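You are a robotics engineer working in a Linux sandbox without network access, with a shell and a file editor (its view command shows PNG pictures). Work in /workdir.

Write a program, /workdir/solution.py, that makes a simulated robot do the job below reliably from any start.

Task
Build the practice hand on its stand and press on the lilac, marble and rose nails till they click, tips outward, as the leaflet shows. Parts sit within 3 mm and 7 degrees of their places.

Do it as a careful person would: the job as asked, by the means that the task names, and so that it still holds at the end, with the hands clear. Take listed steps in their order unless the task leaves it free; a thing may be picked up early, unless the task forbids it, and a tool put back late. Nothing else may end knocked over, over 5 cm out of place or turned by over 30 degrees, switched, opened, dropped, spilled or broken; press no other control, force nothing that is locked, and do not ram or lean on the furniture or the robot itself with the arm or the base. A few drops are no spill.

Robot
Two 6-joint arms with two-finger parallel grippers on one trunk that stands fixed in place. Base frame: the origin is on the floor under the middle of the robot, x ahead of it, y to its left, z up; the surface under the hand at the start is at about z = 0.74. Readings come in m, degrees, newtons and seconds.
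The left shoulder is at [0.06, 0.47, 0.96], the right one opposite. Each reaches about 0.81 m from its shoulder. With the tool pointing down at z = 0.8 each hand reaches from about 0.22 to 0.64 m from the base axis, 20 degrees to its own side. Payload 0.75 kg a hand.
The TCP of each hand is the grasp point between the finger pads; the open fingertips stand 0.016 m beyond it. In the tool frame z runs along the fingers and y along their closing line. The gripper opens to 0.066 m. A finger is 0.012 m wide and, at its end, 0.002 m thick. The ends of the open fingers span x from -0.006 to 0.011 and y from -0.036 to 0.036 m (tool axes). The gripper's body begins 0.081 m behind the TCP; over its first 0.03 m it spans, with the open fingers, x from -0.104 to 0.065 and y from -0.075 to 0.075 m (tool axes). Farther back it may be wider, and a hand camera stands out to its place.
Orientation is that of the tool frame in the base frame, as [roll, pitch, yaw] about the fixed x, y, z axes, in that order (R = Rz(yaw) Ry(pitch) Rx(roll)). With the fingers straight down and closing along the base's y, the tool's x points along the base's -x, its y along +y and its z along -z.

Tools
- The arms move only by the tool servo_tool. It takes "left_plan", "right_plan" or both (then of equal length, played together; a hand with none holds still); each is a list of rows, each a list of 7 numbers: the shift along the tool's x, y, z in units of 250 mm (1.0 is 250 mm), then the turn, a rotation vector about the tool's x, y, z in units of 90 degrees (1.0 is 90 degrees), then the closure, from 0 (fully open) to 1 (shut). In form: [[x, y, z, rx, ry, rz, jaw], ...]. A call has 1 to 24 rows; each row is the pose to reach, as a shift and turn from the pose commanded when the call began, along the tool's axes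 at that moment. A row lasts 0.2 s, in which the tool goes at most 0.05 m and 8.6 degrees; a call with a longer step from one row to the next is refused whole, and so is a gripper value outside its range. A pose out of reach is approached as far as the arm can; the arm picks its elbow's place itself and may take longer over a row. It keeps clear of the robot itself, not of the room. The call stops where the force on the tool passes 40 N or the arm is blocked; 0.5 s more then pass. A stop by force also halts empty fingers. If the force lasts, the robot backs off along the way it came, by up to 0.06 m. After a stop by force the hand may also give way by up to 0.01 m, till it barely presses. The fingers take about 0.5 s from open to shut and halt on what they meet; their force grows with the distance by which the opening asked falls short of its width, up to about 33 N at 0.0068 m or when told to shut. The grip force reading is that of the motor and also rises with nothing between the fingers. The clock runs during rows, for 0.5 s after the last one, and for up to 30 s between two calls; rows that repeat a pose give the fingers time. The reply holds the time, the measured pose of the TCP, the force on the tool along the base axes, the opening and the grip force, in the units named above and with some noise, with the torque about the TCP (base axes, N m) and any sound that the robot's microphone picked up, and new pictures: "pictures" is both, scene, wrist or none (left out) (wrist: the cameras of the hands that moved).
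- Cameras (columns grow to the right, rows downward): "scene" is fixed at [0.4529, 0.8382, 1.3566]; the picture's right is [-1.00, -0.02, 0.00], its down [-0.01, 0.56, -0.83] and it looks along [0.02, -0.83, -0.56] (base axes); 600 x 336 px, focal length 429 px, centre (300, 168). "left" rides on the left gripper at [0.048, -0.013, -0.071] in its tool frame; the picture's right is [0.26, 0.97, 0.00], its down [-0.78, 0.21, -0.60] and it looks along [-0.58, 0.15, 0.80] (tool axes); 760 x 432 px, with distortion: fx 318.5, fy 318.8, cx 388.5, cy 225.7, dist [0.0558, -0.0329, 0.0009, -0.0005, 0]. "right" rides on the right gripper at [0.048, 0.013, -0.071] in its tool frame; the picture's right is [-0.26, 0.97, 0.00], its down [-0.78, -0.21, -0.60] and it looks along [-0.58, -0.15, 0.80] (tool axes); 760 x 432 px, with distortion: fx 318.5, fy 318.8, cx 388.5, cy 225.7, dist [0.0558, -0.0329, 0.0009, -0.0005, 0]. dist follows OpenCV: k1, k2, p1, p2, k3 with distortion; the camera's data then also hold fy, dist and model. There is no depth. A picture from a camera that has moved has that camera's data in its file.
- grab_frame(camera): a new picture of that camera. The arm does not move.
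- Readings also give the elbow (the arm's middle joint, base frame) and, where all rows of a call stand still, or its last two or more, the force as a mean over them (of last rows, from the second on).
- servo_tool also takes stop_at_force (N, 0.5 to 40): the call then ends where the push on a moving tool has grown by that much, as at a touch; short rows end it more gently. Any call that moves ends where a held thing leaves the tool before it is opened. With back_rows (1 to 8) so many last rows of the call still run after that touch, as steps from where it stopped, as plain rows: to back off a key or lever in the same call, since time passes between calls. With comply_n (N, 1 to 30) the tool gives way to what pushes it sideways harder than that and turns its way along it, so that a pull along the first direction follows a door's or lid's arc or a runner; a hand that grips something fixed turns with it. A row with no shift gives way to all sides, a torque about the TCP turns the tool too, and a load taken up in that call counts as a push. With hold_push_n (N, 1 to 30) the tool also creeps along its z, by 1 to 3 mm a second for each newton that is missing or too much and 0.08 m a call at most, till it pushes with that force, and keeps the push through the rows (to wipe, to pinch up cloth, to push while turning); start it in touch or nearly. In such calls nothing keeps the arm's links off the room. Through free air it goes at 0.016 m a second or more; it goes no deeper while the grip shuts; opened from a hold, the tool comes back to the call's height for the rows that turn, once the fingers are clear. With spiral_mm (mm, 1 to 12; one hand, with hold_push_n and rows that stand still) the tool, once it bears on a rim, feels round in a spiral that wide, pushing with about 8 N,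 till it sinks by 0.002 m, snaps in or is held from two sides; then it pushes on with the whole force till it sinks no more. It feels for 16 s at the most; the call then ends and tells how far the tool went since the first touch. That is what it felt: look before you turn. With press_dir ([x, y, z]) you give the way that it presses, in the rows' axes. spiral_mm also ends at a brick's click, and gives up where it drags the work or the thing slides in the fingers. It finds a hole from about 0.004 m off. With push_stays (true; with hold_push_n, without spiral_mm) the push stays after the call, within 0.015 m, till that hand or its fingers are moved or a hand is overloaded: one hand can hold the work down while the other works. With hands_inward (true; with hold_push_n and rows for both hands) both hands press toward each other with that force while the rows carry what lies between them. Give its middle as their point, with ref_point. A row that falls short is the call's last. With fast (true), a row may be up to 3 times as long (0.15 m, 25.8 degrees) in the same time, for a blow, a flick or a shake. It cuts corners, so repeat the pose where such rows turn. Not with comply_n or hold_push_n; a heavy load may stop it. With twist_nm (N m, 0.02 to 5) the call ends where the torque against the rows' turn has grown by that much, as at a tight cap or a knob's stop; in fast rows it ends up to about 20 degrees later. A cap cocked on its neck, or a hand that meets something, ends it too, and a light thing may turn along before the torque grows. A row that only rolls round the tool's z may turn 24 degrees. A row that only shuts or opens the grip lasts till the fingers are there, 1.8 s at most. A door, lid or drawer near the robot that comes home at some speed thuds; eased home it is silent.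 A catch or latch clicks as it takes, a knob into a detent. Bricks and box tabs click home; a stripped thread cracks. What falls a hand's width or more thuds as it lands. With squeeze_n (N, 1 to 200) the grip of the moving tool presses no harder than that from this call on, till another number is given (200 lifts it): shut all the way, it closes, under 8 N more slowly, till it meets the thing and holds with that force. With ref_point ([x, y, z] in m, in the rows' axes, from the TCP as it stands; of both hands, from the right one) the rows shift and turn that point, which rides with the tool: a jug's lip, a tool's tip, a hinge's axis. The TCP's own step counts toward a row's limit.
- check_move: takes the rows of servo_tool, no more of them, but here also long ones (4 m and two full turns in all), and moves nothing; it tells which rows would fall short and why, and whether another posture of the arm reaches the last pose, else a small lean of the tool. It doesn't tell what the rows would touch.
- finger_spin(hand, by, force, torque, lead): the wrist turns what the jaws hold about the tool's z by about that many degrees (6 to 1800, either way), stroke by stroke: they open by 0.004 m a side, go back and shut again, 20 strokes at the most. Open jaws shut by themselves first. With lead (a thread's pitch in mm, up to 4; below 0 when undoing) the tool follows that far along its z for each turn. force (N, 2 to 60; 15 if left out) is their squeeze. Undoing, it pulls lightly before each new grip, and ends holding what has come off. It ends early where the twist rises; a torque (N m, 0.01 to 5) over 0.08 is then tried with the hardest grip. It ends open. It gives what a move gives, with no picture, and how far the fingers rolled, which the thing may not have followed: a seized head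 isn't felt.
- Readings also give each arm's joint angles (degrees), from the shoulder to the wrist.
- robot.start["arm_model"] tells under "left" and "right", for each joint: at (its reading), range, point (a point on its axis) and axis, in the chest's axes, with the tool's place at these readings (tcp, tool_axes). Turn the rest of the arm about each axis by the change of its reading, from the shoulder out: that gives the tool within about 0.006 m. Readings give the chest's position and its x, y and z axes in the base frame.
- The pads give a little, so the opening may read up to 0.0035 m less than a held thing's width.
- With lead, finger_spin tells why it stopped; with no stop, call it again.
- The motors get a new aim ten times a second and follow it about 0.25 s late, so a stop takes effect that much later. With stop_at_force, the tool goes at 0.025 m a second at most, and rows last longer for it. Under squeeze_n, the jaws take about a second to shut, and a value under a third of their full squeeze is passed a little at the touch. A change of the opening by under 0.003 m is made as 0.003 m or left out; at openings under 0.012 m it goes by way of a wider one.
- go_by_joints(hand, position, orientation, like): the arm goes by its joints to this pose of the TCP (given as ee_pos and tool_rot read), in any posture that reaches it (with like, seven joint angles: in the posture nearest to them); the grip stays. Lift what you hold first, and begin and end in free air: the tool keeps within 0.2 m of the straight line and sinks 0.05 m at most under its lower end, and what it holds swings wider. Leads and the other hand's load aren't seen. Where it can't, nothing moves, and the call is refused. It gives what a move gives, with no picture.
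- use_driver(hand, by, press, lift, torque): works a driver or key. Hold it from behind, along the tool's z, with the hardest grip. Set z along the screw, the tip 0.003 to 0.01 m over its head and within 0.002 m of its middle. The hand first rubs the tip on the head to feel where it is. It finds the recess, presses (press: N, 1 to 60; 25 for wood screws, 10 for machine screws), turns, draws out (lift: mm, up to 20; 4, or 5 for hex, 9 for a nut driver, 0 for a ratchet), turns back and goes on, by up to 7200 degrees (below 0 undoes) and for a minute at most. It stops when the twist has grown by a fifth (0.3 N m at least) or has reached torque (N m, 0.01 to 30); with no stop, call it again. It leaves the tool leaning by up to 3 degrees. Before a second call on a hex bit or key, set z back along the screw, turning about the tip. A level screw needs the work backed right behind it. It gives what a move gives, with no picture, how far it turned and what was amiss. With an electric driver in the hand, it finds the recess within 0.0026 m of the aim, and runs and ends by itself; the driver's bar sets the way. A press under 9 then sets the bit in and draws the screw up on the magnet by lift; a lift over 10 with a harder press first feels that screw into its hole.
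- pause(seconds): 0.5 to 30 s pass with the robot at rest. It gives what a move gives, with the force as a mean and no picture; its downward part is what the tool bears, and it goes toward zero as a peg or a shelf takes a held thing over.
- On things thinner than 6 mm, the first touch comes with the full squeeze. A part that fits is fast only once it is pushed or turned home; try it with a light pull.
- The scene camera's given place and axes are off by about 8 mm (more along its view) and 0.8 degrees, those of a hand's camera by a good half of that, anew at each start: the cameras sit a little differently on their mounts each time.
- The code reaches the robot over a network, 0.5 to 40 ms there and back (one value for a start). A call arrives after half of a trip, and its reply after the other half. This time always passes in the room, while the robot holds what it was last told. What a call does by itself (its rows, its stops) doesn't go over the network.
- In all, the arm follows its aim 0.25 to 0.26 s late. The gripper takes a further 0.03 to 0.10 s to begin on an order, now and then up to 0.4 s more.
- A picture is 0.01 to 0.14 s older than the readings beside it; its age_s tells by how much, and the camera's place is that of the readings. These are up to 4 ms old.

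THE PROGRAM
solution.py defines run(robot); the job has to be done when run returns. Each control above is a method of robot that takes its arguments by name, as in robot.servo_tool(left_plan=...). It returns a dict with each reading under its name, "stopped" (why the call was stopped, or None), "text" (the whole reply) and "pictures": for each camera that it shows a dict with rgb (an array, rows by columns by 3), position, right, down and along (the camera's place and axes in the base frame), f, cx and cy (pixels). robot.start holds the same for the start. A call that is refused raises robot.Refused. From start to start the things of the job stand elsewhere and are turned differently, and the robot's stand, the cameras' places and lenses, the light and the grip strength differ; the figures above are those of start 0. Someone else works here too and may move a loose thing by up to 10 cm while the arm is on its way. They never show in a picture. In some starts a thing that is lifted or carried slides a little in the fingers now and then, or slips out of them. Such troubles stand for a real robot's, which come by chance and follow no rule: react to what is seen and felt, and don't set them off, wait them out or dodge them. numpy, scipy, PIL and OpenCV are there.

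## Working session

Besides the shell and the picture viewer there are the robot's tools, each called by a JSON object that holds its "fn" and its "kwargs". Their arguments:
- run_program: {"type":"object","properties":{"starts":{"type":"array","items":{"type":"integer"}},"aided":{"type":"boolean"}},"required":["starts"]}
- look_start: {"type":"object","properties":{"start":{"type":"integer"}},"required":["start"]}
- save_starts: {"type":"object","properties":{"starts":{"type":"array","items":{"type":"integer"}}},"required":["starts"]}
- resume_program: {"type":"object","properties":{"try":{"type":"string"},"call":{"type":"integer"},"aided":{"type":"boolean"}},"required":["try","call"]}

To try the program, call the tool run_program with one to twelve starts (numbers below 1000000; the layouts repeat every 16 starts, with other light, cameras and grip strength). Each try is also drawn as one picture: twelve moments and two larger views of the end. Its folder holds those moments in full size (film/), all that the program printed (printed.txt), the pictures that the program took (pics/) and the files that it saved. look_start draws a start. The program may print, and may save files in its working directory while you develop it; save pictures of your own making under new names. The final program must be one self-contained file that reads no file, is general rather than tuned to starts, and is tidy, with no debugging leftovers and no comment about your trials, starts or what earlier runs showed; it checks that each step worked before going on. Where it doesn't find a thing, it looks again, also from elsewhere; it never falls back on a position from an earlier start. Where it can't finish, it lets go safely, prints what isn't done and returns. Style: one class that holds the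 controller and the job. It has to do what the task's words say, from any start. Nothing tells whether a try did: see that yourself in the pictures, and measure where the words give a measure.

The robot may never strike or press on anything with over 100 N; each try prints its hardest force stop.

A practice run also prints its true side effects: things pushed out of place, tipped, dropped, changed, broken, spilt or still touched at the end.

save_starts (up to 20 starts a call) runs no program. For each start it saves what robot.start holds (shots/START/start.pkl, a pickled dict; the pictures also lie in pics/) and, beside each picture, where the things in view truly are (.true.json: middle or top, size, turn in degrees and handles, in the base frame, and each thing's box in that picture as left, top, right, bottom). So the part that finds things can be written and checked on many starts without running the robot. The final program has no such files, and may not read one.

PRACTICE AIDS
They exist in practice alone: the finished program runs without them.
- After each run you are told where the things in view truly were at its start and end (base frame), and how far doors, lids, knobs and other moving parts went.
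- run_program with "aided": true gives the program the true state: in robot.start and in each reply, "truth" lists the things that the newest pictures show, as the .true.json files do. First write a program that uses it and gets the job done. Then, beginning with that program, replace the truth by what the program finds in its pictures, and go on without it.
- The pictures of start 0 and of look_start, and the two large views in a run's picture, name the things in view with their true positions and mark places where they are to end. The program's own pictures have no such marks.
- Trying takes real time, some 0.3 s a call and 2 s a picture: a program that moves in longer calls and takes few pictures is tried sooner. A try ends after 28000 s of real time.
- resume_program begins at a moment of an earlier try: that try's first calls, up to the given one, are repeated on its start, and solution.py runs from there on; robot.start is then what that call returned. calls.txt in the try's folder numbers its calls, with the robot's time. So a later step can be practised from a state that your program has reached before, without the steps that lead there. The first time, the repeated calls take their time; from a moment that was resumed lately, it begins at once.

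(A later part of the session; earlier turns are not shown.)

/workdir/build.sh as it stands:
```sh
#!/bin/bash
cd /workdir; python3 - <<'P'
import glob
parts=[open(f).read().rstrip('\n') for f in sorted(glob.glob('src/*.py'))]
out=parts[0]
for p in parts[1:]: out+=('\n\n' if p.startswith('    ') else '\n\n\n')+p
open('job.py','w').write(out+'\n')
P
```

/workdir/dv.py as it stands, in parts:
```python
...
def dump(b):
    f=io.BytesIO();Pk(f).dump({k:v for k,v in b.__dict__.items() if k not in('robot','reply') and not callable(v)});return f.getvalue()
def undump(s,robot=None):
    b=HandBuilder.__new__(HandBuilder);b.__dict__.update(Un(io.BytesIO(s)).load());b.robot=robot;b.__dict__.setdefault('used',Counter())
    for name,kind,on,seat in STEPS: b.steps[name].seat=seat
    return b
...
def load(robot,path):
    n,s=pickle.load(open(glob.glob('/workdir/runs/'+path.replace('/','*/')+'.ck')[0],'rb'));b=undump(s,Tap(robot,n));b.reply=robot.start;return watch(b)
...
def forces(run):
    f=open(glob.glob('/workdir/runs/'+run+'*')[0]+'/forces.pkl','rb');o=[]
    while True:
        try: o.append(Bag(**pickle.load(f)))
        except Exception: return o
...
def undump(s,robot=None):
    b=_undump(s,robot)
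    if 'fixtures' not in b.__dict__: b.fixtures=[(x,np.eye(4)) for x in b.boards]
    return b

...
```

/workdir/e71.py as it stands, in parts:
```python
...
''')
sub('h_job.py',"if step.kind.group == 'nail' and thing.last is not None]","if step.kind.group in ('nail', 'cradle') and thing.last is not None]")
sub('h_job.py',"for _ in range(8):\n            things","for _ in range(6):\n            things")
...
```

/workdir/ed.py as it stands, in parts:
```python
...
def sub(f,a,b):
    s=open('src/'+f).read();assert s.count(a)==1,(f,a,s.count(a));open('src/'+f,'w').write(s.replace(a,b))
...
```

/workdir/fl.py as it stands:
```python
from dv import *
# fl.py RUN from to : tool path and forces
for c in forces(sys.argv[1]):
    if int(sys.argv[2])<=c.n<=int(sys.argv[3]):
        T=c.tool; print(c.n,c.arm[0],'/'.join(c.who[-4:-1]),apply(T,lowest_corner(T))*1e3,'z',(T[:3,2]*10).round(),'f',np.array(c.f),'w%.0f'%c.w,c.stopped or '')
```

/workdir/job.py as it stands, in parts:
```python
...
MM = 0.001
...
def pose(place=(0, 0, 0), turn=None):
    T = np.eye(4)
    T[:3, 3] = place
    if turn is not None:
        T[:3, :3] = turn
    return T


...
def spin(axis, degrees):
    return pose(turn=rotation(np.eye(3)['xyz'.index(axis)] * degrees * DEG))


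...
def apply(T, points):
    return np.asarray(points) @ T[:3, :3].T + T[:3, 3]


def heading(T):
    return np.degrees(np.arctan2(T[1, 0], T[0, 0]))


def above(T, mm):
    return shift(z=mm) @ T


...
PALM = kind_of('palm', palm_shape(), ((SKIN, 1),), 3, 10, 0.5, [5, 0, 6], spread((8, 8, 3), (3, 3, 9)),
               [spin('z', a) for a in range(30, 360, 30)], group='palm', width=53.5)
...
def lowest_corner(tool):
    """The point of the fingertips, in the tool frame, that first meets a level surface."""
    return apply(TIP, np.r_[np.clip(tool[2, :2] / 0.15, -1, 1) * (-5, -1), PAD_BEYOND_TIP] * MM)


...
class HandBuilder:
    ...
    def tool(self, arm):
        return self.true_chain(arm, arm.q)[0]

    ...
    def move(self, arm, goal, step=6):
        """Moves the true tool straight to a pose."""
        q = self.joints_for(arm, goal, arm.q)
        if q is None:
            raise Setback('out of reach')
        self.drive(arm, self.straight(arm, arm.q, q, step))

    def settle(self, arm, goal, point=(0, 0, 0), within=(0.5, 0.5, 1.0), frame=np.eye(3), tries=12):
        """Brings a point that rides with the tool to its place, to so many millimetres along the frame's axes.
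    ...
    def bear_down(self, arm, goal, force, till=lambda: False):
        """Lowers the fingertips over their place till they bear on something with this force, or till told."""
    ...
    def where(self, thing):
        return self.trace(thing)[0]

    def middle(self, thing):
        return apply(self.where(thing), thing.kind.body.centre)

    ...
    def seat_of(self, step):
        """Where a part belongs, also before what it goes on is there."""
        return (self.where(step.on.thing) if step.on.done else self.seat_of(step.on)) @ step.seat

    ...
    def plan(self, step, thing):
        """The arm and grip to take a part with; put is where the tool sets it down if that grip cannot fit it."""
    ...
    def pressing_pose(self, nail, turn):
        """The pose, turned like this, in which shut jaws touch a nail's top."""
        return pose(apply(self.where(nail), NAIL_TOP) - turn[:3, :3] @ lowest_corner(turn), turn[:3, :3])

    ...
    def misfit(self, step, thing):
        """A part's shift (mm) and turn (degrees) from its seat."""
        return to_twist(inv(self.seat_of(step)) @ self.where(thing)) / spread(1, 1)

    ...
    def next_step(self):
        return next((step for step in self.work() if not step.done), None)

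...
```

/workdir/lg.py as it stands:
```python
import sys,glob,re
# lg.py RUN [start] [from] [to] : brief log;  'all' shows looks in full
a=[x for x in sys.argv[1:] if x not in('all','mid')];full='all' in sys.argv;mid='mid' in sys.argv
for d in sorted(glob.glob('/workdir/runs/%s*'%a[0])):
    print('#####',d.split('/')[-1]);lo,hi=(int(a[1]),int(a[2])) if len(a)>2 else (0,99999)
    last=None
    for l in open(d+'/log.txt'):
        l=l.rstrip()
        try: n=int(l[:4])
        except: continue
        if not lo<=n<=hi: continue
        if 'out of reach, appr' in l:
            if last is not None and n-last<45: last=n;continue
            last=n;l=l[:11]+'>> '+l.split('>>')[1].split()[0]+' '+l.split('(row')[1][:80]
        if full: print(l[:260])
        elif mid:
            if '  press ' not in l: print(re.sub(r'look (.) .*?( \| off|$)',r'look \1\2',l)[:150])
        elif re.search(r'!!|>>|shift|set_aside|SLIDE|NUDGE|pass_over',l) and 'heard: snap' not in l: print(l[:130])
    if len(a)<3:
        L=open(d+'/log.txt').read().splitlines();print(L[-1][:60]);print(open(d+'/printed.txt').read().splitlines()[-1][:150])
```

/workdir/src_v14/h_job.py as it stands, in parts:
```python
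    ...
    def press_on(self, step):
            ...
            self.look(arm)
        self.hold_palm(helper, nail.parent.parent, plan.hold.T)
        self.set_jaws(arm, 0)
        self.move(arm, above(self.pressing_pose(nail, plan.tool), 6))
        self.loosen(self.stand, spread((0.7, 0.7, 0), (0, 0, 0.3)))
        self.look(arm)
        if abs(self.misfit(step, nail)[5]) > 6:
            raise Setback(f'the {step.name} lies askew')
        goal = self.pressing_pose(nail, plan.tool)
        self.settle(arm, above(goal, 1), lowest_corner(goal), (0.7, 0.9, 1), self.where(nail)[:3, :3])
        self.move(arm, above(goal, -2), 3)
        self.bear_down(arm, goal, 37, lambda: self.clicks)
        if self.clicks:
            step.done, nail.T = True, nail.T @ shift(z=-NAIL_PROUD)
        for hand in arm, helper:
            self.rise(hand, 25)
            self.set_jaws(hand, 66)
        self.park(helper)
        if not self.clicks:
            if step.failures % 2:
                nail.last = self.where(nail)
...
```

```bash
cd /workdir && cat > an12.py <<'E'
from dv import *
import collections
R=collections.defaultdict(lambda:collections.defaultdict(list))
FN=dict(middle='middle finger',index='index finger',ring='ring finger',little='little finger',thumb='thumb')
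for pre in sys.argv[1:]:
  for run in sorted(glob.glob('runs/%s*'%pre)):
    L=open(run+'/log.txt').read().splitlines();pics=sorted(int(p[-8:-4]) for p in glob.glob(run+'/s[01]*.pkl'));cache={}
    def load_(n):
        if n not in cache:
            s,h,p,tr=pickle.load(open(run+'/s%04d.pkl'%n,'rb'));cache[n]=undump(s),tr
        return cache[n]
    def measure(name,ns):
        for n in ns:
            b,tr=load_(n);st=b.steps[name]
            if not tr or not st.thing or st.thing.T is None or not st.done: continue
            m=b.middle(st.thing);f=[t for t in tr if 'practice' in t['name'] and norm(t['centre']-m)<0.008]
            if not f: continue
            ps=[t for k in sorted(pics,key=lambda k:abs(k-n))[:6] for t in (load_(k)[1] or []) if t['name']=='practice palm']
            if not ps: continue
            p=ps[0];P=pose(p['centre'])@spin('z',p['yaw'])@pose(-PALM.body.centre)
            d=(apply(inv(P@st.seat),np.array(f[0]['centre']))-st.kind.body.centre)*1e3
            return d[0],d[1],(f[0]['yaw']-heading(P@st.seat)+180)%360-180,b.misfit(st,st.thing)[1]
    at=lambda key:[int(l[:4]) for l in L if key in l]
    for k,name in FN.items():
        a=at('== DONE '+name+' [');s=at('== %s nail failures 0'%k);e=at('== DONE %s nail'%k)
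        if not(a and s and e): continue
        pr=[n for n in at('hold_palm') if n<e[-1]][-1]
        for tag,ns in ('fitted',[n for n in pics if n>a[-1]][:12]),('laid',[n for n in pics if n>=pr][:2]),('pressed',[n for n in pics if n>e[-1]][:15]),('end',pics[::-1][:3]):
            r=measure(name,ns)
            if r: R[name][tag].append(r)
for name in R:
    print(name)
    for tag,a in R[name].items():
        a=np.array(a);print('   %-8s n%d'%(tag,len(a)),'mean x,y,yaw,est',a.mean(0),'sd',a.std(0),'min y %.1f'%a[:,1].min(),'max|xy| %.1f'%norm(a[:,:2],axis=1).max())
E
python3 an12.py 093 094; grep -n "def finger_shape" -A16 src/b1_shapes.py; grep -n "centre" src/b1_shapes.py
```

```text
middle finger
   fitted   n23 mean x,y,yaw,est [ 0.5  0.5  0.2 -1. ] sd [1.  0.5 1.  0.4] min y -0.2 max|xy| 2.4
   laid     n23 mean x,y,yaw,est [ 0.2  0.1 -0.7 -0.9] sd [0.9 0.7 1.1 0.9] min y -2.0 max|xy| 2.3
   pressed  n23 mean x,y,yaw,est [ 0.  -0.3 -0.1 -1. ] sd [0.9 0.9 1.2 0.8] min y -2.7 max|xy| 2.8
   end      n23 mean x,y,yaw,est [-0.2 -0.1 -0.4 -1.5] sd [0.9 0.7 1.1 0.5] min y -1.6 max|xy| 2.3
index finger
   fitted   n23 mean x,y,yaw,est [ 0.1  0.5  0.2 -0.6] sd [0.8 0.4 0.8 0.4] min y 0.1 max|xy| 2.9
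   laid     n23 mean x,y,yaw,est [-0.3  0.1 -0.8 -0.6] sd [0.8 0.5 0.9 0.5] min y -0.9 max|xy| 1.8
   pressed  n23 mean x,y,yaw,est [ 0.3 -1.2  0.7 -0.8] sd [0.9 1.  1.  0.3] min y -3.0 max|xy| 3.0
   end      n23 mean x,y,yaw,est [ 0.1  0.1 -0.1 -1.1] sd [1.  0.7 1.2 0.7] min y -1.3 max|xy| 2.6
ring finger
   fitted   n23 mean x,y,yaw,est [ 0.5  0.7  0.  -0.6] sd [0.8 0.4 0.8 0.4] min y -0.1 max|xy| 2.4
   laid     n23 mean x,y,yaw,est [ 0.   0.4 -0.1 -0.5] sd [1.  0.4 1.1 0.7] min y -0.3 max|xy| 2.2
   pressed  n23 mean x,y,yaw,est [-0.  -0.4 -0.3 -0.8] sd [1.  0.8 1.4 0.4] min y -2.1 max|xy| 2.1
   end      n23 mean x,y,yaw,est [-0.  -0.1 -0.5 -1.5] sd [0.9 0.8 1.1 0.6] min y -1.8 max|xy| 2.1
little finger
   fitted   n23 mean x,y,yaw,est [ 0.5  0.9  0.1 -0.3] sd [0.5 0.5 0.3 0.3] min y -0.0 max|xy| 1.8
   laid     n23 mean x,y,yaw,est [ 0.5 -0.3  0.7 -0.4] sd [0.8 1.3 0.9 0.6] min y -4.9 max|xy| 5.0
   pressed  n23 mean x,y,yaw,est [ 0.3 -1.4  0.  -1.1] sd [0.8 1.4 1.1 0.9] min y -4.9 max|xy| 5.0
   end      n23 mean x,y,yaw,est [ 0.4  0.1 -0.  -1.1] sd [0.8 0.7 1.  0.7] min y -1.2 max|xy| 1.9
thumb
   fitted   n23 mean x,y,yaw,est [ 0.2  0.7 -0.1 -0.3] sd [0.5 0.4 0.5 0.4] min y -0.2 max|xy| 1.7
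   laid     n23 mean x,y,yaw,est [ 0.1  0.1 -0.2 -0.3] sd [0.6 0.9 1.  0.6] min y -3.4 max|xy| 3.5
   pressed  n23 mean x,y,yaw,est [ 0.2 -1.  -0.1 -0.7] sd [0.7 1.3 1.1 1. ] min y -3.9 max|xy| 4.2
   end      n23 mean x,y,yaw,est [ 0.1  0.1 -0.2 -1.4] sd [0.7 0.7 0.8 0.6] min y -1.2 max|xy| 1.7
76:def finger_shape(length, half_width, half_height):
77-    """A finger along -y from the shoulder of its peg, nail bed up."""
78-    widths = *(half_width + np.array([0.5, 0, 0.5, -0.2])), 7.55
79-    tops = *(half_height + np.array([0.2, -0.4, 0.37])), 7.9, 7.0
80-    body = [ring(y, width, 0.15 - half_height, top) for y, width, top in zip(np.linspace(0, 19.8 - length, 5), widths, tops)]
81-    bed = [ring(y - length, *section) for y, *section in ((21, 7.2, -7.8, 3.5), (9, 6.9, -7.1, 3.55), (3.5, 5.7, -4.4, 3.7), (0, 1.8, 1.1, 3.4))]
82-    return shape(*[(np.vstack(rings), SKIN) for rings in (body[:2], body[1:4], body[3:], bed)],
83-                 (peg(0, 0, 4.6, 4.6, 0, 17.5, 1.9, 2.9)[:, [0, 2, 1]], PALE))
84-
85-
86-def nail_shape(tone):
87-    """A nail with its tip at -y."""
88-    sections = (13.45, 3.9, 3.8), (12, 6.4, 4.5), (10, 7.25, 4.9), (1, 7.3, 5.3), (-6, 6.2, 4.5), (-10, 4.4, 3.6), (-13.45, 1.05, 1.8)
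89-    arch = (1, 0), (0.98, 0.3), (0.85, 0.68), (0.45, 0.97)
90-    return shape(([(side * across * width, y, up * top) for y, width, top in sections for across, up in arch for side in (1, -1)], tone))
91-
92-
24:    centre = (points.min(0) + points.max(0)) / 2
27:               tones=np.array([tone for _, tone in solids]), points=points, centre=centre,
28:               radius=norm(points - centre, axis=1).max())
110:    near = np.flatnonzero(norm(np.cross(rays, body.centre - origin), axis=1) < body.radius * norm(rays, axis=1))
```

```bash
cd /workdir && for d in runs/09[34]*; do echo -n "${d: -3}: "; awk '/== check/{c++} c&&/== .* failures/{printf "%s ", $4} c&&/!!/{printf "!! "} END{print "checks",c}' $d/log.txt; done; python3 lg.py 094_start178 700 750 all | cut -c1-170 | tail -32
```

```text
150: little thumb checks 2
163: index little thumb checks 2
164: checks 1
165: middle index little checks 2
167: index checks 2
168: ring checks 2
169: index checks 2
170: checks 1
171: index ring checks 2
172: little checks 2
204: checks 1
220: index checks 2
173: index little checks 2
174: checks 1
175: little thumb checks 2
176: index little checks 2
177: little checks 2
178: little thumb index checks 3
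179: index little thumb checks 2
180: index ring little thumb checks 2
181: checks 1
182: thumb checks 2
183: checks 1
184: middle index little thumb checks 2
##### 094_start178
 702 1733s   look r crad:0.68/0.1 long:0.85/0.2 medi:0.72/0.6 lila:0.73/0.9 lila:0.69/1.0 rose:0.87/0.5
 707 1745s grasp lilac nail left cost 8 lean 8 at [358.2 -12.9 739.1]
 709 1751s   look l crad:0.57/0.3 palm:0.40/0.1 long:0.82/0.6 marb:0.74/0.7 medi:0.76/0.6 lila:0.75/0.8 lila:0.80/1.0 rose:0.88/1.0
 711 1756s   look l crad:0.65/0.1 medi:0.43/0.3 lila:0.77/0.6 lila:0.81/1.0 rose:0.87/1.0
 716 1762s   look l crad:0.73/0.1 medi:0.17/0.1 lila:0.82/1.0
 718 1765s   press l [-0.4 -1.   4.6] [ 3.1 -5.3 -0.2]
 719 1766s   press l [0.3 0.3 4.1] [-0.6  1.4  2.2]
 720 1767s   press l [-0.8  1.2  2. ] [-4.4  7.6  4.8]
 721 1769s   press l [-0.7  1.2  2. ] [-3.7  4.8  9.9]
 723 1771s   press l [ 0.4 -0.1  3. ] [-0.3 -0.3  0.9]
 724 1772s   press l [0.1 0.8 1.9] [0.5 0.  3.8]
 727 1775s   width 13.299999999999999 [ 0.1  0.6 -2.1  0.1  0.  -0. ]
 727 1775s present
 730 1781s   look l stan:0.88/0.0 crad:0.67/0.1 medi:0.31/0.2 lila:0.75/0.4 thum:0.85/0.1 lila:0.84/0.6
 732 1788s   look l stan:0.83/0.2 crad:0.57/0.4 palm:0.85/0.3 long:0.82/0.5 marb:0.87/0.8 medi:0.81/0.4 marb:0.86/0.8 medi:0.63/0.3 lila:0.76/0.9 shor:0.78/0.3 lila:0.79/
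 734 1792s   look l stan:0.82/0.2 crad:0.68/0.3 palm:0.85/0.3 long:0.78/0.4 marb:0.87/0.8 medi:0.83/0.3 marb:0.86/0.8 medi:0.69/0.2 lila:0.83/1.0 shor:0.74/0.2 lila:0.75/
 737 1798s   aligned  | off [ 0.  -0.9  6.2  0.6 -0.5  0.6]
 738 1799s   look l stan:0.87/0.2 crad:0.68/0.3 palm:0.85/0.3 long:0.78/0.4 marb:0.87/0.8 medi:0.82/0.3 marb:0.86/0.8 medi:0.65/0.3 lila:0.83/1.0 shor:0.59/0.2 lila:0.69/
 738 1799s let_go
 744 1805s   look l stan:0.85/0.6 crad:0.68/0.4 palm:0.84/0.6 long:0.83/0.4 marb:0.87/0.7 medi:0.81/0.5 marb:0.84/0.8 medi:0.73/0.2 lila:0.79/0.9 shor:0.71/0.5 lila:0.78/
 744 1805s review
 746 1809s   look l stan:0.87/0.6 crad:0.70/0.5 palm:0.85/0.6 long:0.78/0.7 marb:0.88/1.0 medi:0.71/0.6 marb:0.85/0.8 medi:0.73/0.6 lila:0.86/0.9 thum:0.82/0.7 shor:0.74/
 746 1809s   !! in install the little nail does not sit in its place
 746 1809s recover
 746 1809s review
 748 1811s   look l stan:0.88/0.6 crad:0.67/0.5 palm:0.86/0.5 long:0.76/0.7 marb:0.88/1.0 medi:0.70/0.6 marb:0.86/0.9 medi:0.73/0.6 lila:0.86/0.8 thum:0.80/0.7 shor:0.73/
 748 1811s == little nail failures 1
 748 1812s grasp lilac nail left cost 3 lean 24 at [425.8 153.2 778.8]
 750 1815s   look l stan:0.87/0.5 crad:0.76/0.5 palm:0.85/0.6 long:0.83/0.3 marb:0.87/0.6 medi:0.75/0.6 marb:0.84/0.6 medi:0.75/0.2 lila:0.81/1.0 shor:0.70/0.5 lila:0.75/
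```

```bash
cd /workdir && cat > an13.py <<'E'
from dv import *
rows=[]
for run in sorted(sum((glob.glob('runs/%s*'%a) for a in sys.argv[1:]),[])):
    F=forces(run[5:]);pics=sorted(int(p[-8:-4]) for p in glob.glob(run+'/s[01]*.pkl'));G=[]
    for i,c in enumerate(F):
        if 'press_on' in c.who and 'bear_down' in c.who and 'hold_palm' not in c.who:
            if G and i-G[-1][-1]==1: G[-1].append(i)
            else: G.append([i])
    def load_(n):
        s,h,p,tr=pickle.load(open(run+'/s%04d.pkl'%n,'rb'));return undump(s),tr or []
    for g in G:
        n0=[n for n in pics if n<F[g[0]].n][-1];b,tr=load_(n0);st=b.next_step();N=b.where(st.thing)[:3,:3];arm=F[g[0]].arm
        m=b.middle(st.on.thing);pm=b.middle(b.steps['palm'].thing)
        def rel(ns):
            f=p=None
            for n in ns:
                tr=load_(n)[1]
                f=f if f is not None else next((np.array(t['centre']) for t in tr if 'practice' in t['name'] and norm(t['centre']-m)<0.009),None)
                p=p if p is not None else next((np.array(t['centre']) for t in tr if t['name']=='practice palm'),None)
                if f is not None and p is not None: return N.T@f*1e3,N.T@p*1e3
        r0,r1=rel([n for n in pics if n<=n0][::-1][:3]),rel([n for n in pics if n>F[g[-1]].n][:16])
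        if r0 is None or r1 is None: continue
        at=lambda c:N.T@apply(c.tool,lowest_corner(c.tool))*1e3
        seq=[c for c in F[g[0]-2:g[-1]+3] if c.arm==arm];o=at(seq[0])
        rows.append((st.name,arm,(r1[0]-r0[0])[1],(r1[1]-r0[1])[1],[(at(c)-o)[1] for c in seq],[c.f[2] for c in seq],[(N.T@np.array(c.f))[1] for c in seq],run[-3:],[(at(c)-o)[2] for c in seq]))
pickle.dump(rows,open('creep.pkl','wb'))
for name in sorted({r[:2] for r in rows}):
    A=[r for r in rows if r[:2]==name];print(name,len(A),'finger %.1f sd %.1f palm %.1f'%(np.mean([r[2] for r in A]),np.std([r[2] for r in A]),np.mean([r[3] for r in A])),'tool y: touch %.1f click %.1f relax %.1f'%tuple(np.mean([r[4][k] for r in A]) for k in (1,-3,-2)))
print('corr',np.corrcoef([r[2] for r in rows],[r[4][-3]-r[4][1] for r in rows])[0,1],np.corrcoef([r[2] for r in rows],[r[4][-2]-r[4][-3] for r in rows])[0,1],np.corrcoef([r[2] for r in rows],[max(r[5]) for r in rows])[0,1])
for r in sorted(rows,key=lambda r:r[2])[:10]: print(r[7],r[0][:6],r[1][0],'%.1f %.1f'%r[2:4],' '.join('%.1f,%.1f(%.0f)'%x for x in zip(r[4],r[8],r[5])))
E
python3 an13.py 093 094
```

```text
('index nail', 'left') 3 finger -0.5 sd 0.5 palm 0.0 tool y: touch 0.8 click -0.8 relax -0.4
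('index nail', 'right') 20 finger -1.5 sd 1.2 palm -0.1 tool y: touch 0.4 click -1.4 relax -1.2
('little nail', 'left') 20 finger -1.2 sd 1.1 palm 0.0 tool y: touch 0.3 click -1.3 relax -1.1
('little nail', 'right') 3 finger -1.6 sd 0.2 palm 0.0 tool y: touch -0.4 click -1.4 relax -1.7
('middle nail', 'right') 23 finger -0.5 sd 0.9 palm -0.0 tool y: touch 0.6 click -0.7 relax -0.6
('ring nail', 'left') 12 finger -0.7 sd 0.5 palm 0.0 tool y: touch 0.3 click -1.2 relax -0.9
('ring nail', 'right') 11 finger -0.6 sd 0.9 palm 0.1 tool y: touch -0.4 click -0.9 relax -0.9
('thumb nail', 'left') 3 finger -0.1 sd 0.1 palm 0.0 tool y: touch -0.2 click -1.3 relax -0.9
('thumb nail', 'right') 20 finger -1.4 sd 1.0 palm -0.1 tool y: touch 0.7 click -1.7 relax -1.3
corr 0.6519901327121821 0.04534533805131617 0.10611878347314303
176 little l -4.1 -0.3 0.0,0.0(-1) 1.3,-2.3(-1) -0.5,-3.1(3) -1.1,-3.8(6) -1.4,-4.0(11) -2.4,-5.3(19) -2.6,-4.8(4) -3.4,18.6(-1)
179 thumb  r -3.6 0.0 0.0,0.0(-2) 2.2,-1.9(1) 0.7,-2.0(3) -0.6,-2.4(6) -1.4,-3.4(10) -2.1,-4.6(15) -2.2,-3.5(3) -3.3,17.4(-1)
182 thumb  r -3.4 0.0 0.0,0.0(-1) 2.7,-3.0(-1) 1.4,-3.2(1) -0.1,-3.9(5) -0.7,-4.0(9) -1.3,-4.9(15) -1.9,-5.7(20) -1.5,-4.7(0) -3.5,18.8(-0)
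169 index  r -3.2 -0.5 0.0,0.0(-1) 2.1,-1.3(-0) 0.1,-2.6(1) -0.7,-2.9(4) -1.1,-3.3(10) -1.7,-3.9(15) -1.5,-4.7(21) -1.7,-5.9(28) -1.2,-4.2(2) -1.2,16.9(-1)
167 index  r -3.1 0.0 0.0,0.0(-1) 2.6,-1.3(0) 0.2,-2.2(1) -0.3,-2.4(3) -0.4,-3.0(9) -0.6,-4.5(13) -0.5,-3.6(3) -2.3,19.0(-0)
179 index  r -3.1 0.0 0.0,0.0(-0) 1.6,-3.4(0) -0.6,-4.1(3) -0.5,-4.5(6) -1.0,-5.2(12) -1.3,-5.6(17) -1.0,-6.9(24) -1.3,-5.3(3) -2.7,12.6(-0)
165 middle r -3.1 -0.2 0.0,0.0(-0) 2.9,-2.5(-1) 1.6,-3.9(2) -0.6,-3.4(3) -0.8,-4.3(7) -0.9,-5.3(13) -0.8,-4.9(2) -1.3,20.8(-1)
175 thumb  r -2.8 0.0 0.0,0.0(-1) 2.0,-2.4(-0) 0.5,-2.5(3) 0.1,-2.7(5) -0.5,-3.5(11) -1.7,-4.2(14) -1.8,-5.6(22) -1.8,-4.2(3) -3.1,16.5(-1)
184 index  r -2.7 0.0 0.0,0.0(-0) 0.8,-2.1(-0) 0.4,-2.3(1) 0.5,-2.4(3) 0.1,-3.0(8) -0.4,-3.3(14) -0.9,-4.6(18) -0.6,-3.8(2) -1.1,20.4(1)
176 index  r -2.2 0.0 0.0,0.0(-0) -0.3,-3.0(-0) -0.6,-3.6(3) -1.1,-3.5(4) -1.1,-4.5(12) -1.5,-4.7(18) -1.4,-5.1(22) -1.3,-6.3(30) -0.9,-5.3(4) -2.3,16.4(-1)
```

```bash
cd /workdir && cat > an14.py <<'E'
from dv import *
FN=dict(middle='middle finger',index='index finger',ring='ring finger',little='little finger',thumb='thumb')
for run in sorted(sum((glob.glob('runs/%s*'%a) for a in sys.argv[1:]),[])):
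    F=forces(run[5:]);byn={c.n:c for c in F};pics=sorted(int(p[-8:-4]) for p in glob.glob(run+'/s[01]*.pkl'))
    L=open(run+'/log.txt').read().splitlines();at=lambda key:[int(l[:4]) for l in L if key in l]
    def load_(n):
        s,h,p,tr=pickle.load(open(run+'/s%04d.pkl'%n,'rb'));return undump(s),tr or []
    for k,name in FN.items():
        s=at('== %s nail failures 0'%k)
        if not s: continue
        p0=[n for n in at('present') if n>=s[0]][0];p1=[n for n in at('hold_palm') if n>=p0][0]
        b,_=load_([n for n in pics if n>=p0][0]);st=b.steps[name];m=b.middle(st.thing);N=b.where(st.thing);S=b.seat_of(b.steps[k+' nail']);seq=[]
        for n in [n for n in pics if p0<n<=p1+3]:
            f=next((np.array(t['centre']) for t in load_(n)[1] if 'practice' in t['name'] and norm(t['centre']-m)<0.009),None)
            if f is not None: seq.append((n,(f-m)@N[:3,1]*1e3))
        for (n0,y0),(n1,y1) in zip(seq,seq[1:]):
            if y1-y0<-1.7:
                print(run[-3:],k,n0,n1,'%.1f'%(y1-y0),' '.join('%s:%.1f,%.1f,%.1f'%(byn[n].who[-2][:6] if byn[n].who[-1]=='drive' else byn[n].who[-1][:6],*apply(inv(S),apply(byn[n].tool,lowest_corner(byn[n].tool)))*1e3) for n in range(n0,min(n1,n0+9)+1) if n in byn and byn[n].arm==byn[n0].arm))
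E
python3 an14.py 093 094
```

```text
150 little 658 666 -2.2 snap:2.4,-2.2,9.4 settle:0.0,-1.8,7.9 settle:0.1,-1.9,6.0 settle:1.8,-1.7,6.3 settle:1.0,-0.7,7.0 settle:0.8,-0.9,3.7 settle:0.7,-1.6,4.1 settle:0.5,-0.7,4.3 snap:0.5,-0.7,4.4
150 little 672 680 -4.1 snap:0.8,-2.4,7.5 settle:1.2,-1.7,7.5 settle:1.2,-2.0,7.3 settle:0.9,-2.0,5.0 move:-0.2,-3.3,31.9 set_ja:-0.3,-3.4,31.7 travel:6.7,-5.8,81.1 travel:10.8,-5.8,89.8 snap:10.8,-5.8,89.9
150 thumb 796 801 -2.2 snap:-0.5,3.6,9.2 settle:-0.9,3.3,0.4 settle:0.1,2.4,4.5 settle:-0.4,3.3,4.5 settle:-0.4,2.9,3.8 snap:-0.5,2.7,3.7
163 little 644 650 -1.9 snap:0.3,2.0,9.0 slacke:0.4,2.1,9.0 set_ja:0.4,2.0,9.0 set_ja:0.4,2.0,9.0 move:1.2,2.1,22.0 set_ja:1.2,2.2,21.8 snap:1.0,2.1,21.8
172 middle 465 471 -2.0 snap:-0.3,8.2,3.2 slacke:-0.5,8.0,3.3 set_ja:-1.0,9.1,3.3 set_ja:-1.0,8.9,3.6 move:-0.6,9.0,16.0 set_ja:-0.6,8.9,16.2 snap:-0.5,9.0,16.3
184 middle 402 408 -2.0 snap:-0.5,4.3,3.3 slacke:-1.3,4.9,3.9 set_ja:-0.1,4.4,3.9 set_ja:-0.0,4.4,4.0 move:0.2,3.5,17.2 set_ja:0.6,3.9,17.5 snap:0.6,3.9,17.5
```

```bash
cd /workdir && python3 - <<'E'
from ed import *
sub('h_job.py',"""        goal = self.pressing_pose(nail, plan.tool)
        self.settle(arm, above(goal, 1), lowest_corner(goal), (0.7, 0.9, 1), self.where(nail)[:3, :3])
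        self.move(arm, above(goal, -2), 3)
        self.bear_down(arm, goal, 37, lambda: self.clicks)
""","""        goal, axes = self.pressing_pose(nail, plan.tool), self.where(nail)[:3, :3]
        edge, inward = lowest_corner(goal), axes[:, 1]
        self.settle(arm, above(goal, 1), edge, (0.7, 0.9, 1), axes)
        self.move(arm, above(goal, -2), 3)
        # a push that wandered outward would draw the finger from its socket
        lead = (apply(self.tool(arm), edge) - apply(goal, edge)) @ inward + 1.8 * MM
        self.bear_down(arm, pose(lead * inward) @ goal, 37, lambda: self.clicks)
""")
E
./build.sh; python3 lg.py 094_start179 455 500 all | sed 's/ [a-z]*:[0-9.]*\/[0-9.]*//g' | cut -c1-130; python3 fl.py 094_start179 470 495 | cut -c1-110;  python3 lg.py 094_start180 55 75 all | cut -c1-170
```

```text
##### 094_start179
 456 1164s   look l
 458 1167s   look l
 463 1172s   look l
 467 1175s   press l [ 0.3 -0.1  2.6] [ 0.2 -2.3  0.6]
 468 1176s   press l [0.  0.9 2.6] [ 2.9 -5.5  4.4]
 469 1177s   press l [-0.1  0.9  2.6] [-3.4  8.5  4.2]
 470 1178s   press l [0.1 0.8 2.5] [-2.7  5.9 10.3]
 472 1180s   press l [-1.1  0.8  2.3] [-4.1  7.7  0.1]
 473 1181s   press l [-0.6  0.3  2.4] [-0.5 -1.4  1.6]
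 474 1182s   press l [ 0.5 -0.3  2.2] [ 3.5 -8.3  8.2]
 477 1185s   width 13.5 [-0.1 -0.3 -2.6 -0.1 -0.   0. ]
 477 1185s present
 480 1190s   look l
 482 1195s   look l  | off [-0.4 -6.4 25.9 -0.2 -0.3  0.3]
 484 1199s   look l  | off [-0.1  0.   8.1 -0.   0.   0.3]
 488 1206s   aligned  | off [-0.2 -1.6  7.3 -0.1  0.2  0. ]
 489 1208s   look l  | off [-0.4 -1.6  7.3 -0.7  0.2 -0.1]
 489 1208s   aligned  | off [-0.4 -1.6  7.3 -0.7  0.2 -0.1]
 490 1209s   look l  | off [-0.5 -1.5  7.3 -1.   0.1 -0.3]
 491 1211s   aligned  | off [-0.3 -1.6  7.3 -1.  -0.   0.6]
 492 1213s   look l  | off [-0.2 -1.6  7.4 -1.2 -0.1  0.4]
 492 1213s   aligned  | off [-0.2 -1.6  7.4 -1.2 -0.1  0.4]
 493 1215s   look l  | off [-0.2 -1.7  7.4 -1.4 -0.2  0.3]
 493 1215s   aligned  | off [-0.2 -1.7  7.4 -1.4 -0.2  0.3]
 494 1216s   look l  | off [-0.1 -1.7  7.5 -1.6 -0.2  0.1]
 494 1216s   aligned  | off [-0.1 -1.7  7.5 -1.6 -0.2  0.1]
 495 1218s   look l  | off [-0.1 -1.8  7.7 -1.8 -0.3 -0. ]
 495 1218s   !! in lay_on the ring nail does not come to hang over its finger
 495 1218s recover
 496 1220s review
 498 1224s   look l
 498 1224s == ring nail failures 1
 498 1224s present
 500 1228s   look l
470 l grasp/reach_for/bear_down [287.9 -36.8 739.2] z [  1.  -1. -10.] f [-2.7  5.9 10.3] w23 
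471 l fetch/grasp/reach_for [287.7 -37.2 740.1] z [  1.  -1. -10.] f [-3.1  5.8 -1.6] w23 
472 l grasp/reach_for/bear_down [286.8 -36.9 739. ] z [  1.  -1. -10.] f [-4.1  7.7  0.1] w23 
473 l grasp/reach_for/bear_down [287.1 -37.3 739.1] z [  1.  -1. -10.] f [-0.5 -1.4  1.6] w23 
474 l grasp/reach_for/bear_down [288.2 -37.7 738.9] z [  1.  -1. -10.] f [ 3.5 -8.3  8.2] w23 
475 l install/fetch/grasp [286.9 -38.2 739.3] z [  1.  -1. -10.] f [-1.2  0.2  3. ] w13 
476 l install/fetch/grasp [286.9 -38.2 739.2] z [  1.  -1. -10.] f [-0.5 -0.7  2.5] w13 
477 l install/fetch/grasp [287.3 -38.  739.3] z [  1.  -1. -10.] f [-0.3 -1.8  3.6] w14 
478 l rise/move/drive [287.7 -37.8 740.5] z [  1.  -1. -10.] f [-1.7  6.6 -1.5] w14 
479 l present/rise/move [287.5 -40.6 755.6] z [  1.  -1. -10.] f [ 3.2 -5.8  0.4] w14 
480 l lay_on/present/look [287.4 -40.5 755.5] z [  1.  -1. -10.] f [ 1.7 -4.9 -0.9] w14 
481 l lay_on/present/travel [368.1  91.8 802.4] z [  1.  -0. -10.] f [-3.6  5.  -1.1] w14 
482 l present/watch/look [368.2  91.6 802.5] z [  1.  -0. -10.] f [-3.   4.5  0. ] w14 
483 l lay_on/present/move [373.7  91.  784.6] z [  1.  -0. -10.] f [-2.7  2.1 -0.2] w14 
484 l present/watch/look [374.   90.7 784.7] z [  1.  -0. -10.] f [ 1.  -2.2  1.4] w14 
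485 l lay_on/align/settle [373.9  90.7 780.7] z [  1.  -0. -10.] f [ 3.6 -4.  -0.3] w14 
486 l lay_on/align/settle [373.1  89.8 780.5] z [  1.  -0. -10.] f [ 3.4 -5.6  0.3] w14 
487 l lay_on/align/settle [372.   90.6 783.9] z [  1.  -0. -10.] f [ 3.7 -4.9  0.5] w14 
488 l lay_on/align/settle [372.5  91.  783.9] z [  1.  -0. -10.] f [ 2.7 -3.7 -0.1] w14 
489 l lay_on/watch/look [372.3  91.2 784. ] z [  1.  -0. -10.] f [ 2.3 -3.4  0. ] w14 
490 l lay_on/watch/look [372.4  91.3 783.9] z [  1.  -0. -10.] f [ 1.4 -2.   0.7] w14 
491 l lay_on/align/settle [372.2  91.2 783.9] z [  1.  -0. -10.] f [-0.2 -0.1 -0.4] w14 
492 l lay_on/watch/look [372.3  91.2 784. ] z [  1.  -0. -10.] f [-0.4 -0.7  0.6] w14 
493 l lay_on/watch/look [372.2  91.2 783.9] z [  1.  -0. -10.] f [0.5 0.2 0.4] w14 
494 l lay_on/watch/look [372.2  91.2 783.9] z [  1.  -0. -10.] f [-0.4 -0.5 -0.6] w14 
495 l lay_on/watch/look [372.2  91.1 784. ] z [  1.  -0. -10.] f [ 0.3  0.1 -0.9] w14 
##### 094_start180
  55  184s   look l stan:0.55/0.2 crad:0.78/0.5 palm:0.80/0.1
  64  193s   width 23.8 [0.3 0.1 0.2 0.1 0.2 0. ]
  64  193s present
  66  197s   look l palm:0.77/0.1 crad:0.78/0.3
  69  209s   look l stan:0.34/0.1 crad:0.82/0.3  | off [-0.8 -2.4 26.3 -0.2  1.3 -0.2]
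  69  209s   !! in present the stand is not where it was
  69  209s recover
  70  213s review
  72  222s   look l stan:0.82/0.4 palm:0.86/0.5 medi:0.84/0.3 crad:0.84/0.3
  72  222s == cradle bar failures 1
  72  224s shift [0. 0. 0.]
  72  224s present
  74  230s   look l stan:0.84/0.5 palm:0.86/0.5 crad:0.84/0.3
```

```bash
cd /workdir && ls && wc -l src/*.py job.py solution.py && cat build.sh && cat devrun.py
```

```text
__pycache__
an1.py
an10.py
an11.py
an12.py
an13.py
an14.py
an2.py
an3.py
an4.py
an5.py
an6.py
an7.py
an8.py
an9.py
bodyB.pkl
build.sh
bundle.py
cal.py
core.py
creep.pkl
dev.py
devrun.py
dv.py
ed.py
fing.pkl
fit2.py
fitdev.py
fl.py
job.py
lg.py
m_jaw.pkl
nail.pkl
o1.txt
o2.txt
old.tgz
ortho.py
palm.pkl
pics
runs
shade.pkl
shade2.pkl
sheet.py
shots
show.py
solution.py
solution_fallback.py
src
src_v10
src_v11
src_v12
src_v13
src_v14
src_v6
start0
t1.py
t2.py
t3.py
t4.py
t5.py
t6.py
t7.py
t8.py
t9.py
under.pkl
under2.pkl
up.py
v
zoom.py
    75 src/a_base.py
   130 src/b1_shapes.py
   284 src/b2_pictures.py
    43 src/b3_kinds.py
   104 src/b4_grips.py
    44 src/b5_steps.py
    47 src/c_head.py
   254 src/d_arm.py
   316 src/e_see.py
   310 src/f_plan.py
   294 src/g_handle.py
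   422 src/h_job.py
     2 src/z_run.py
  2344 job.py
     4 solution.py
  4673 total
#!/bin/bash
cd /workdir; python3 - <<'P'
import glob
parts=[open(f).read().rstrip('\n') for f in sorted(glob.glob('src/*.py'))]
out=parts[0]
for p in parts[1:]: out+=('\n\n' if p.startswith('    ') else '\n\n\n')+p
open('job.py','w').write(out+'\n')
P
import sys; sys.path.insert(0,'/workdir')
from dv import *
def run(robot):
    watch(HandBuilder(Tap(robot))).run()
```

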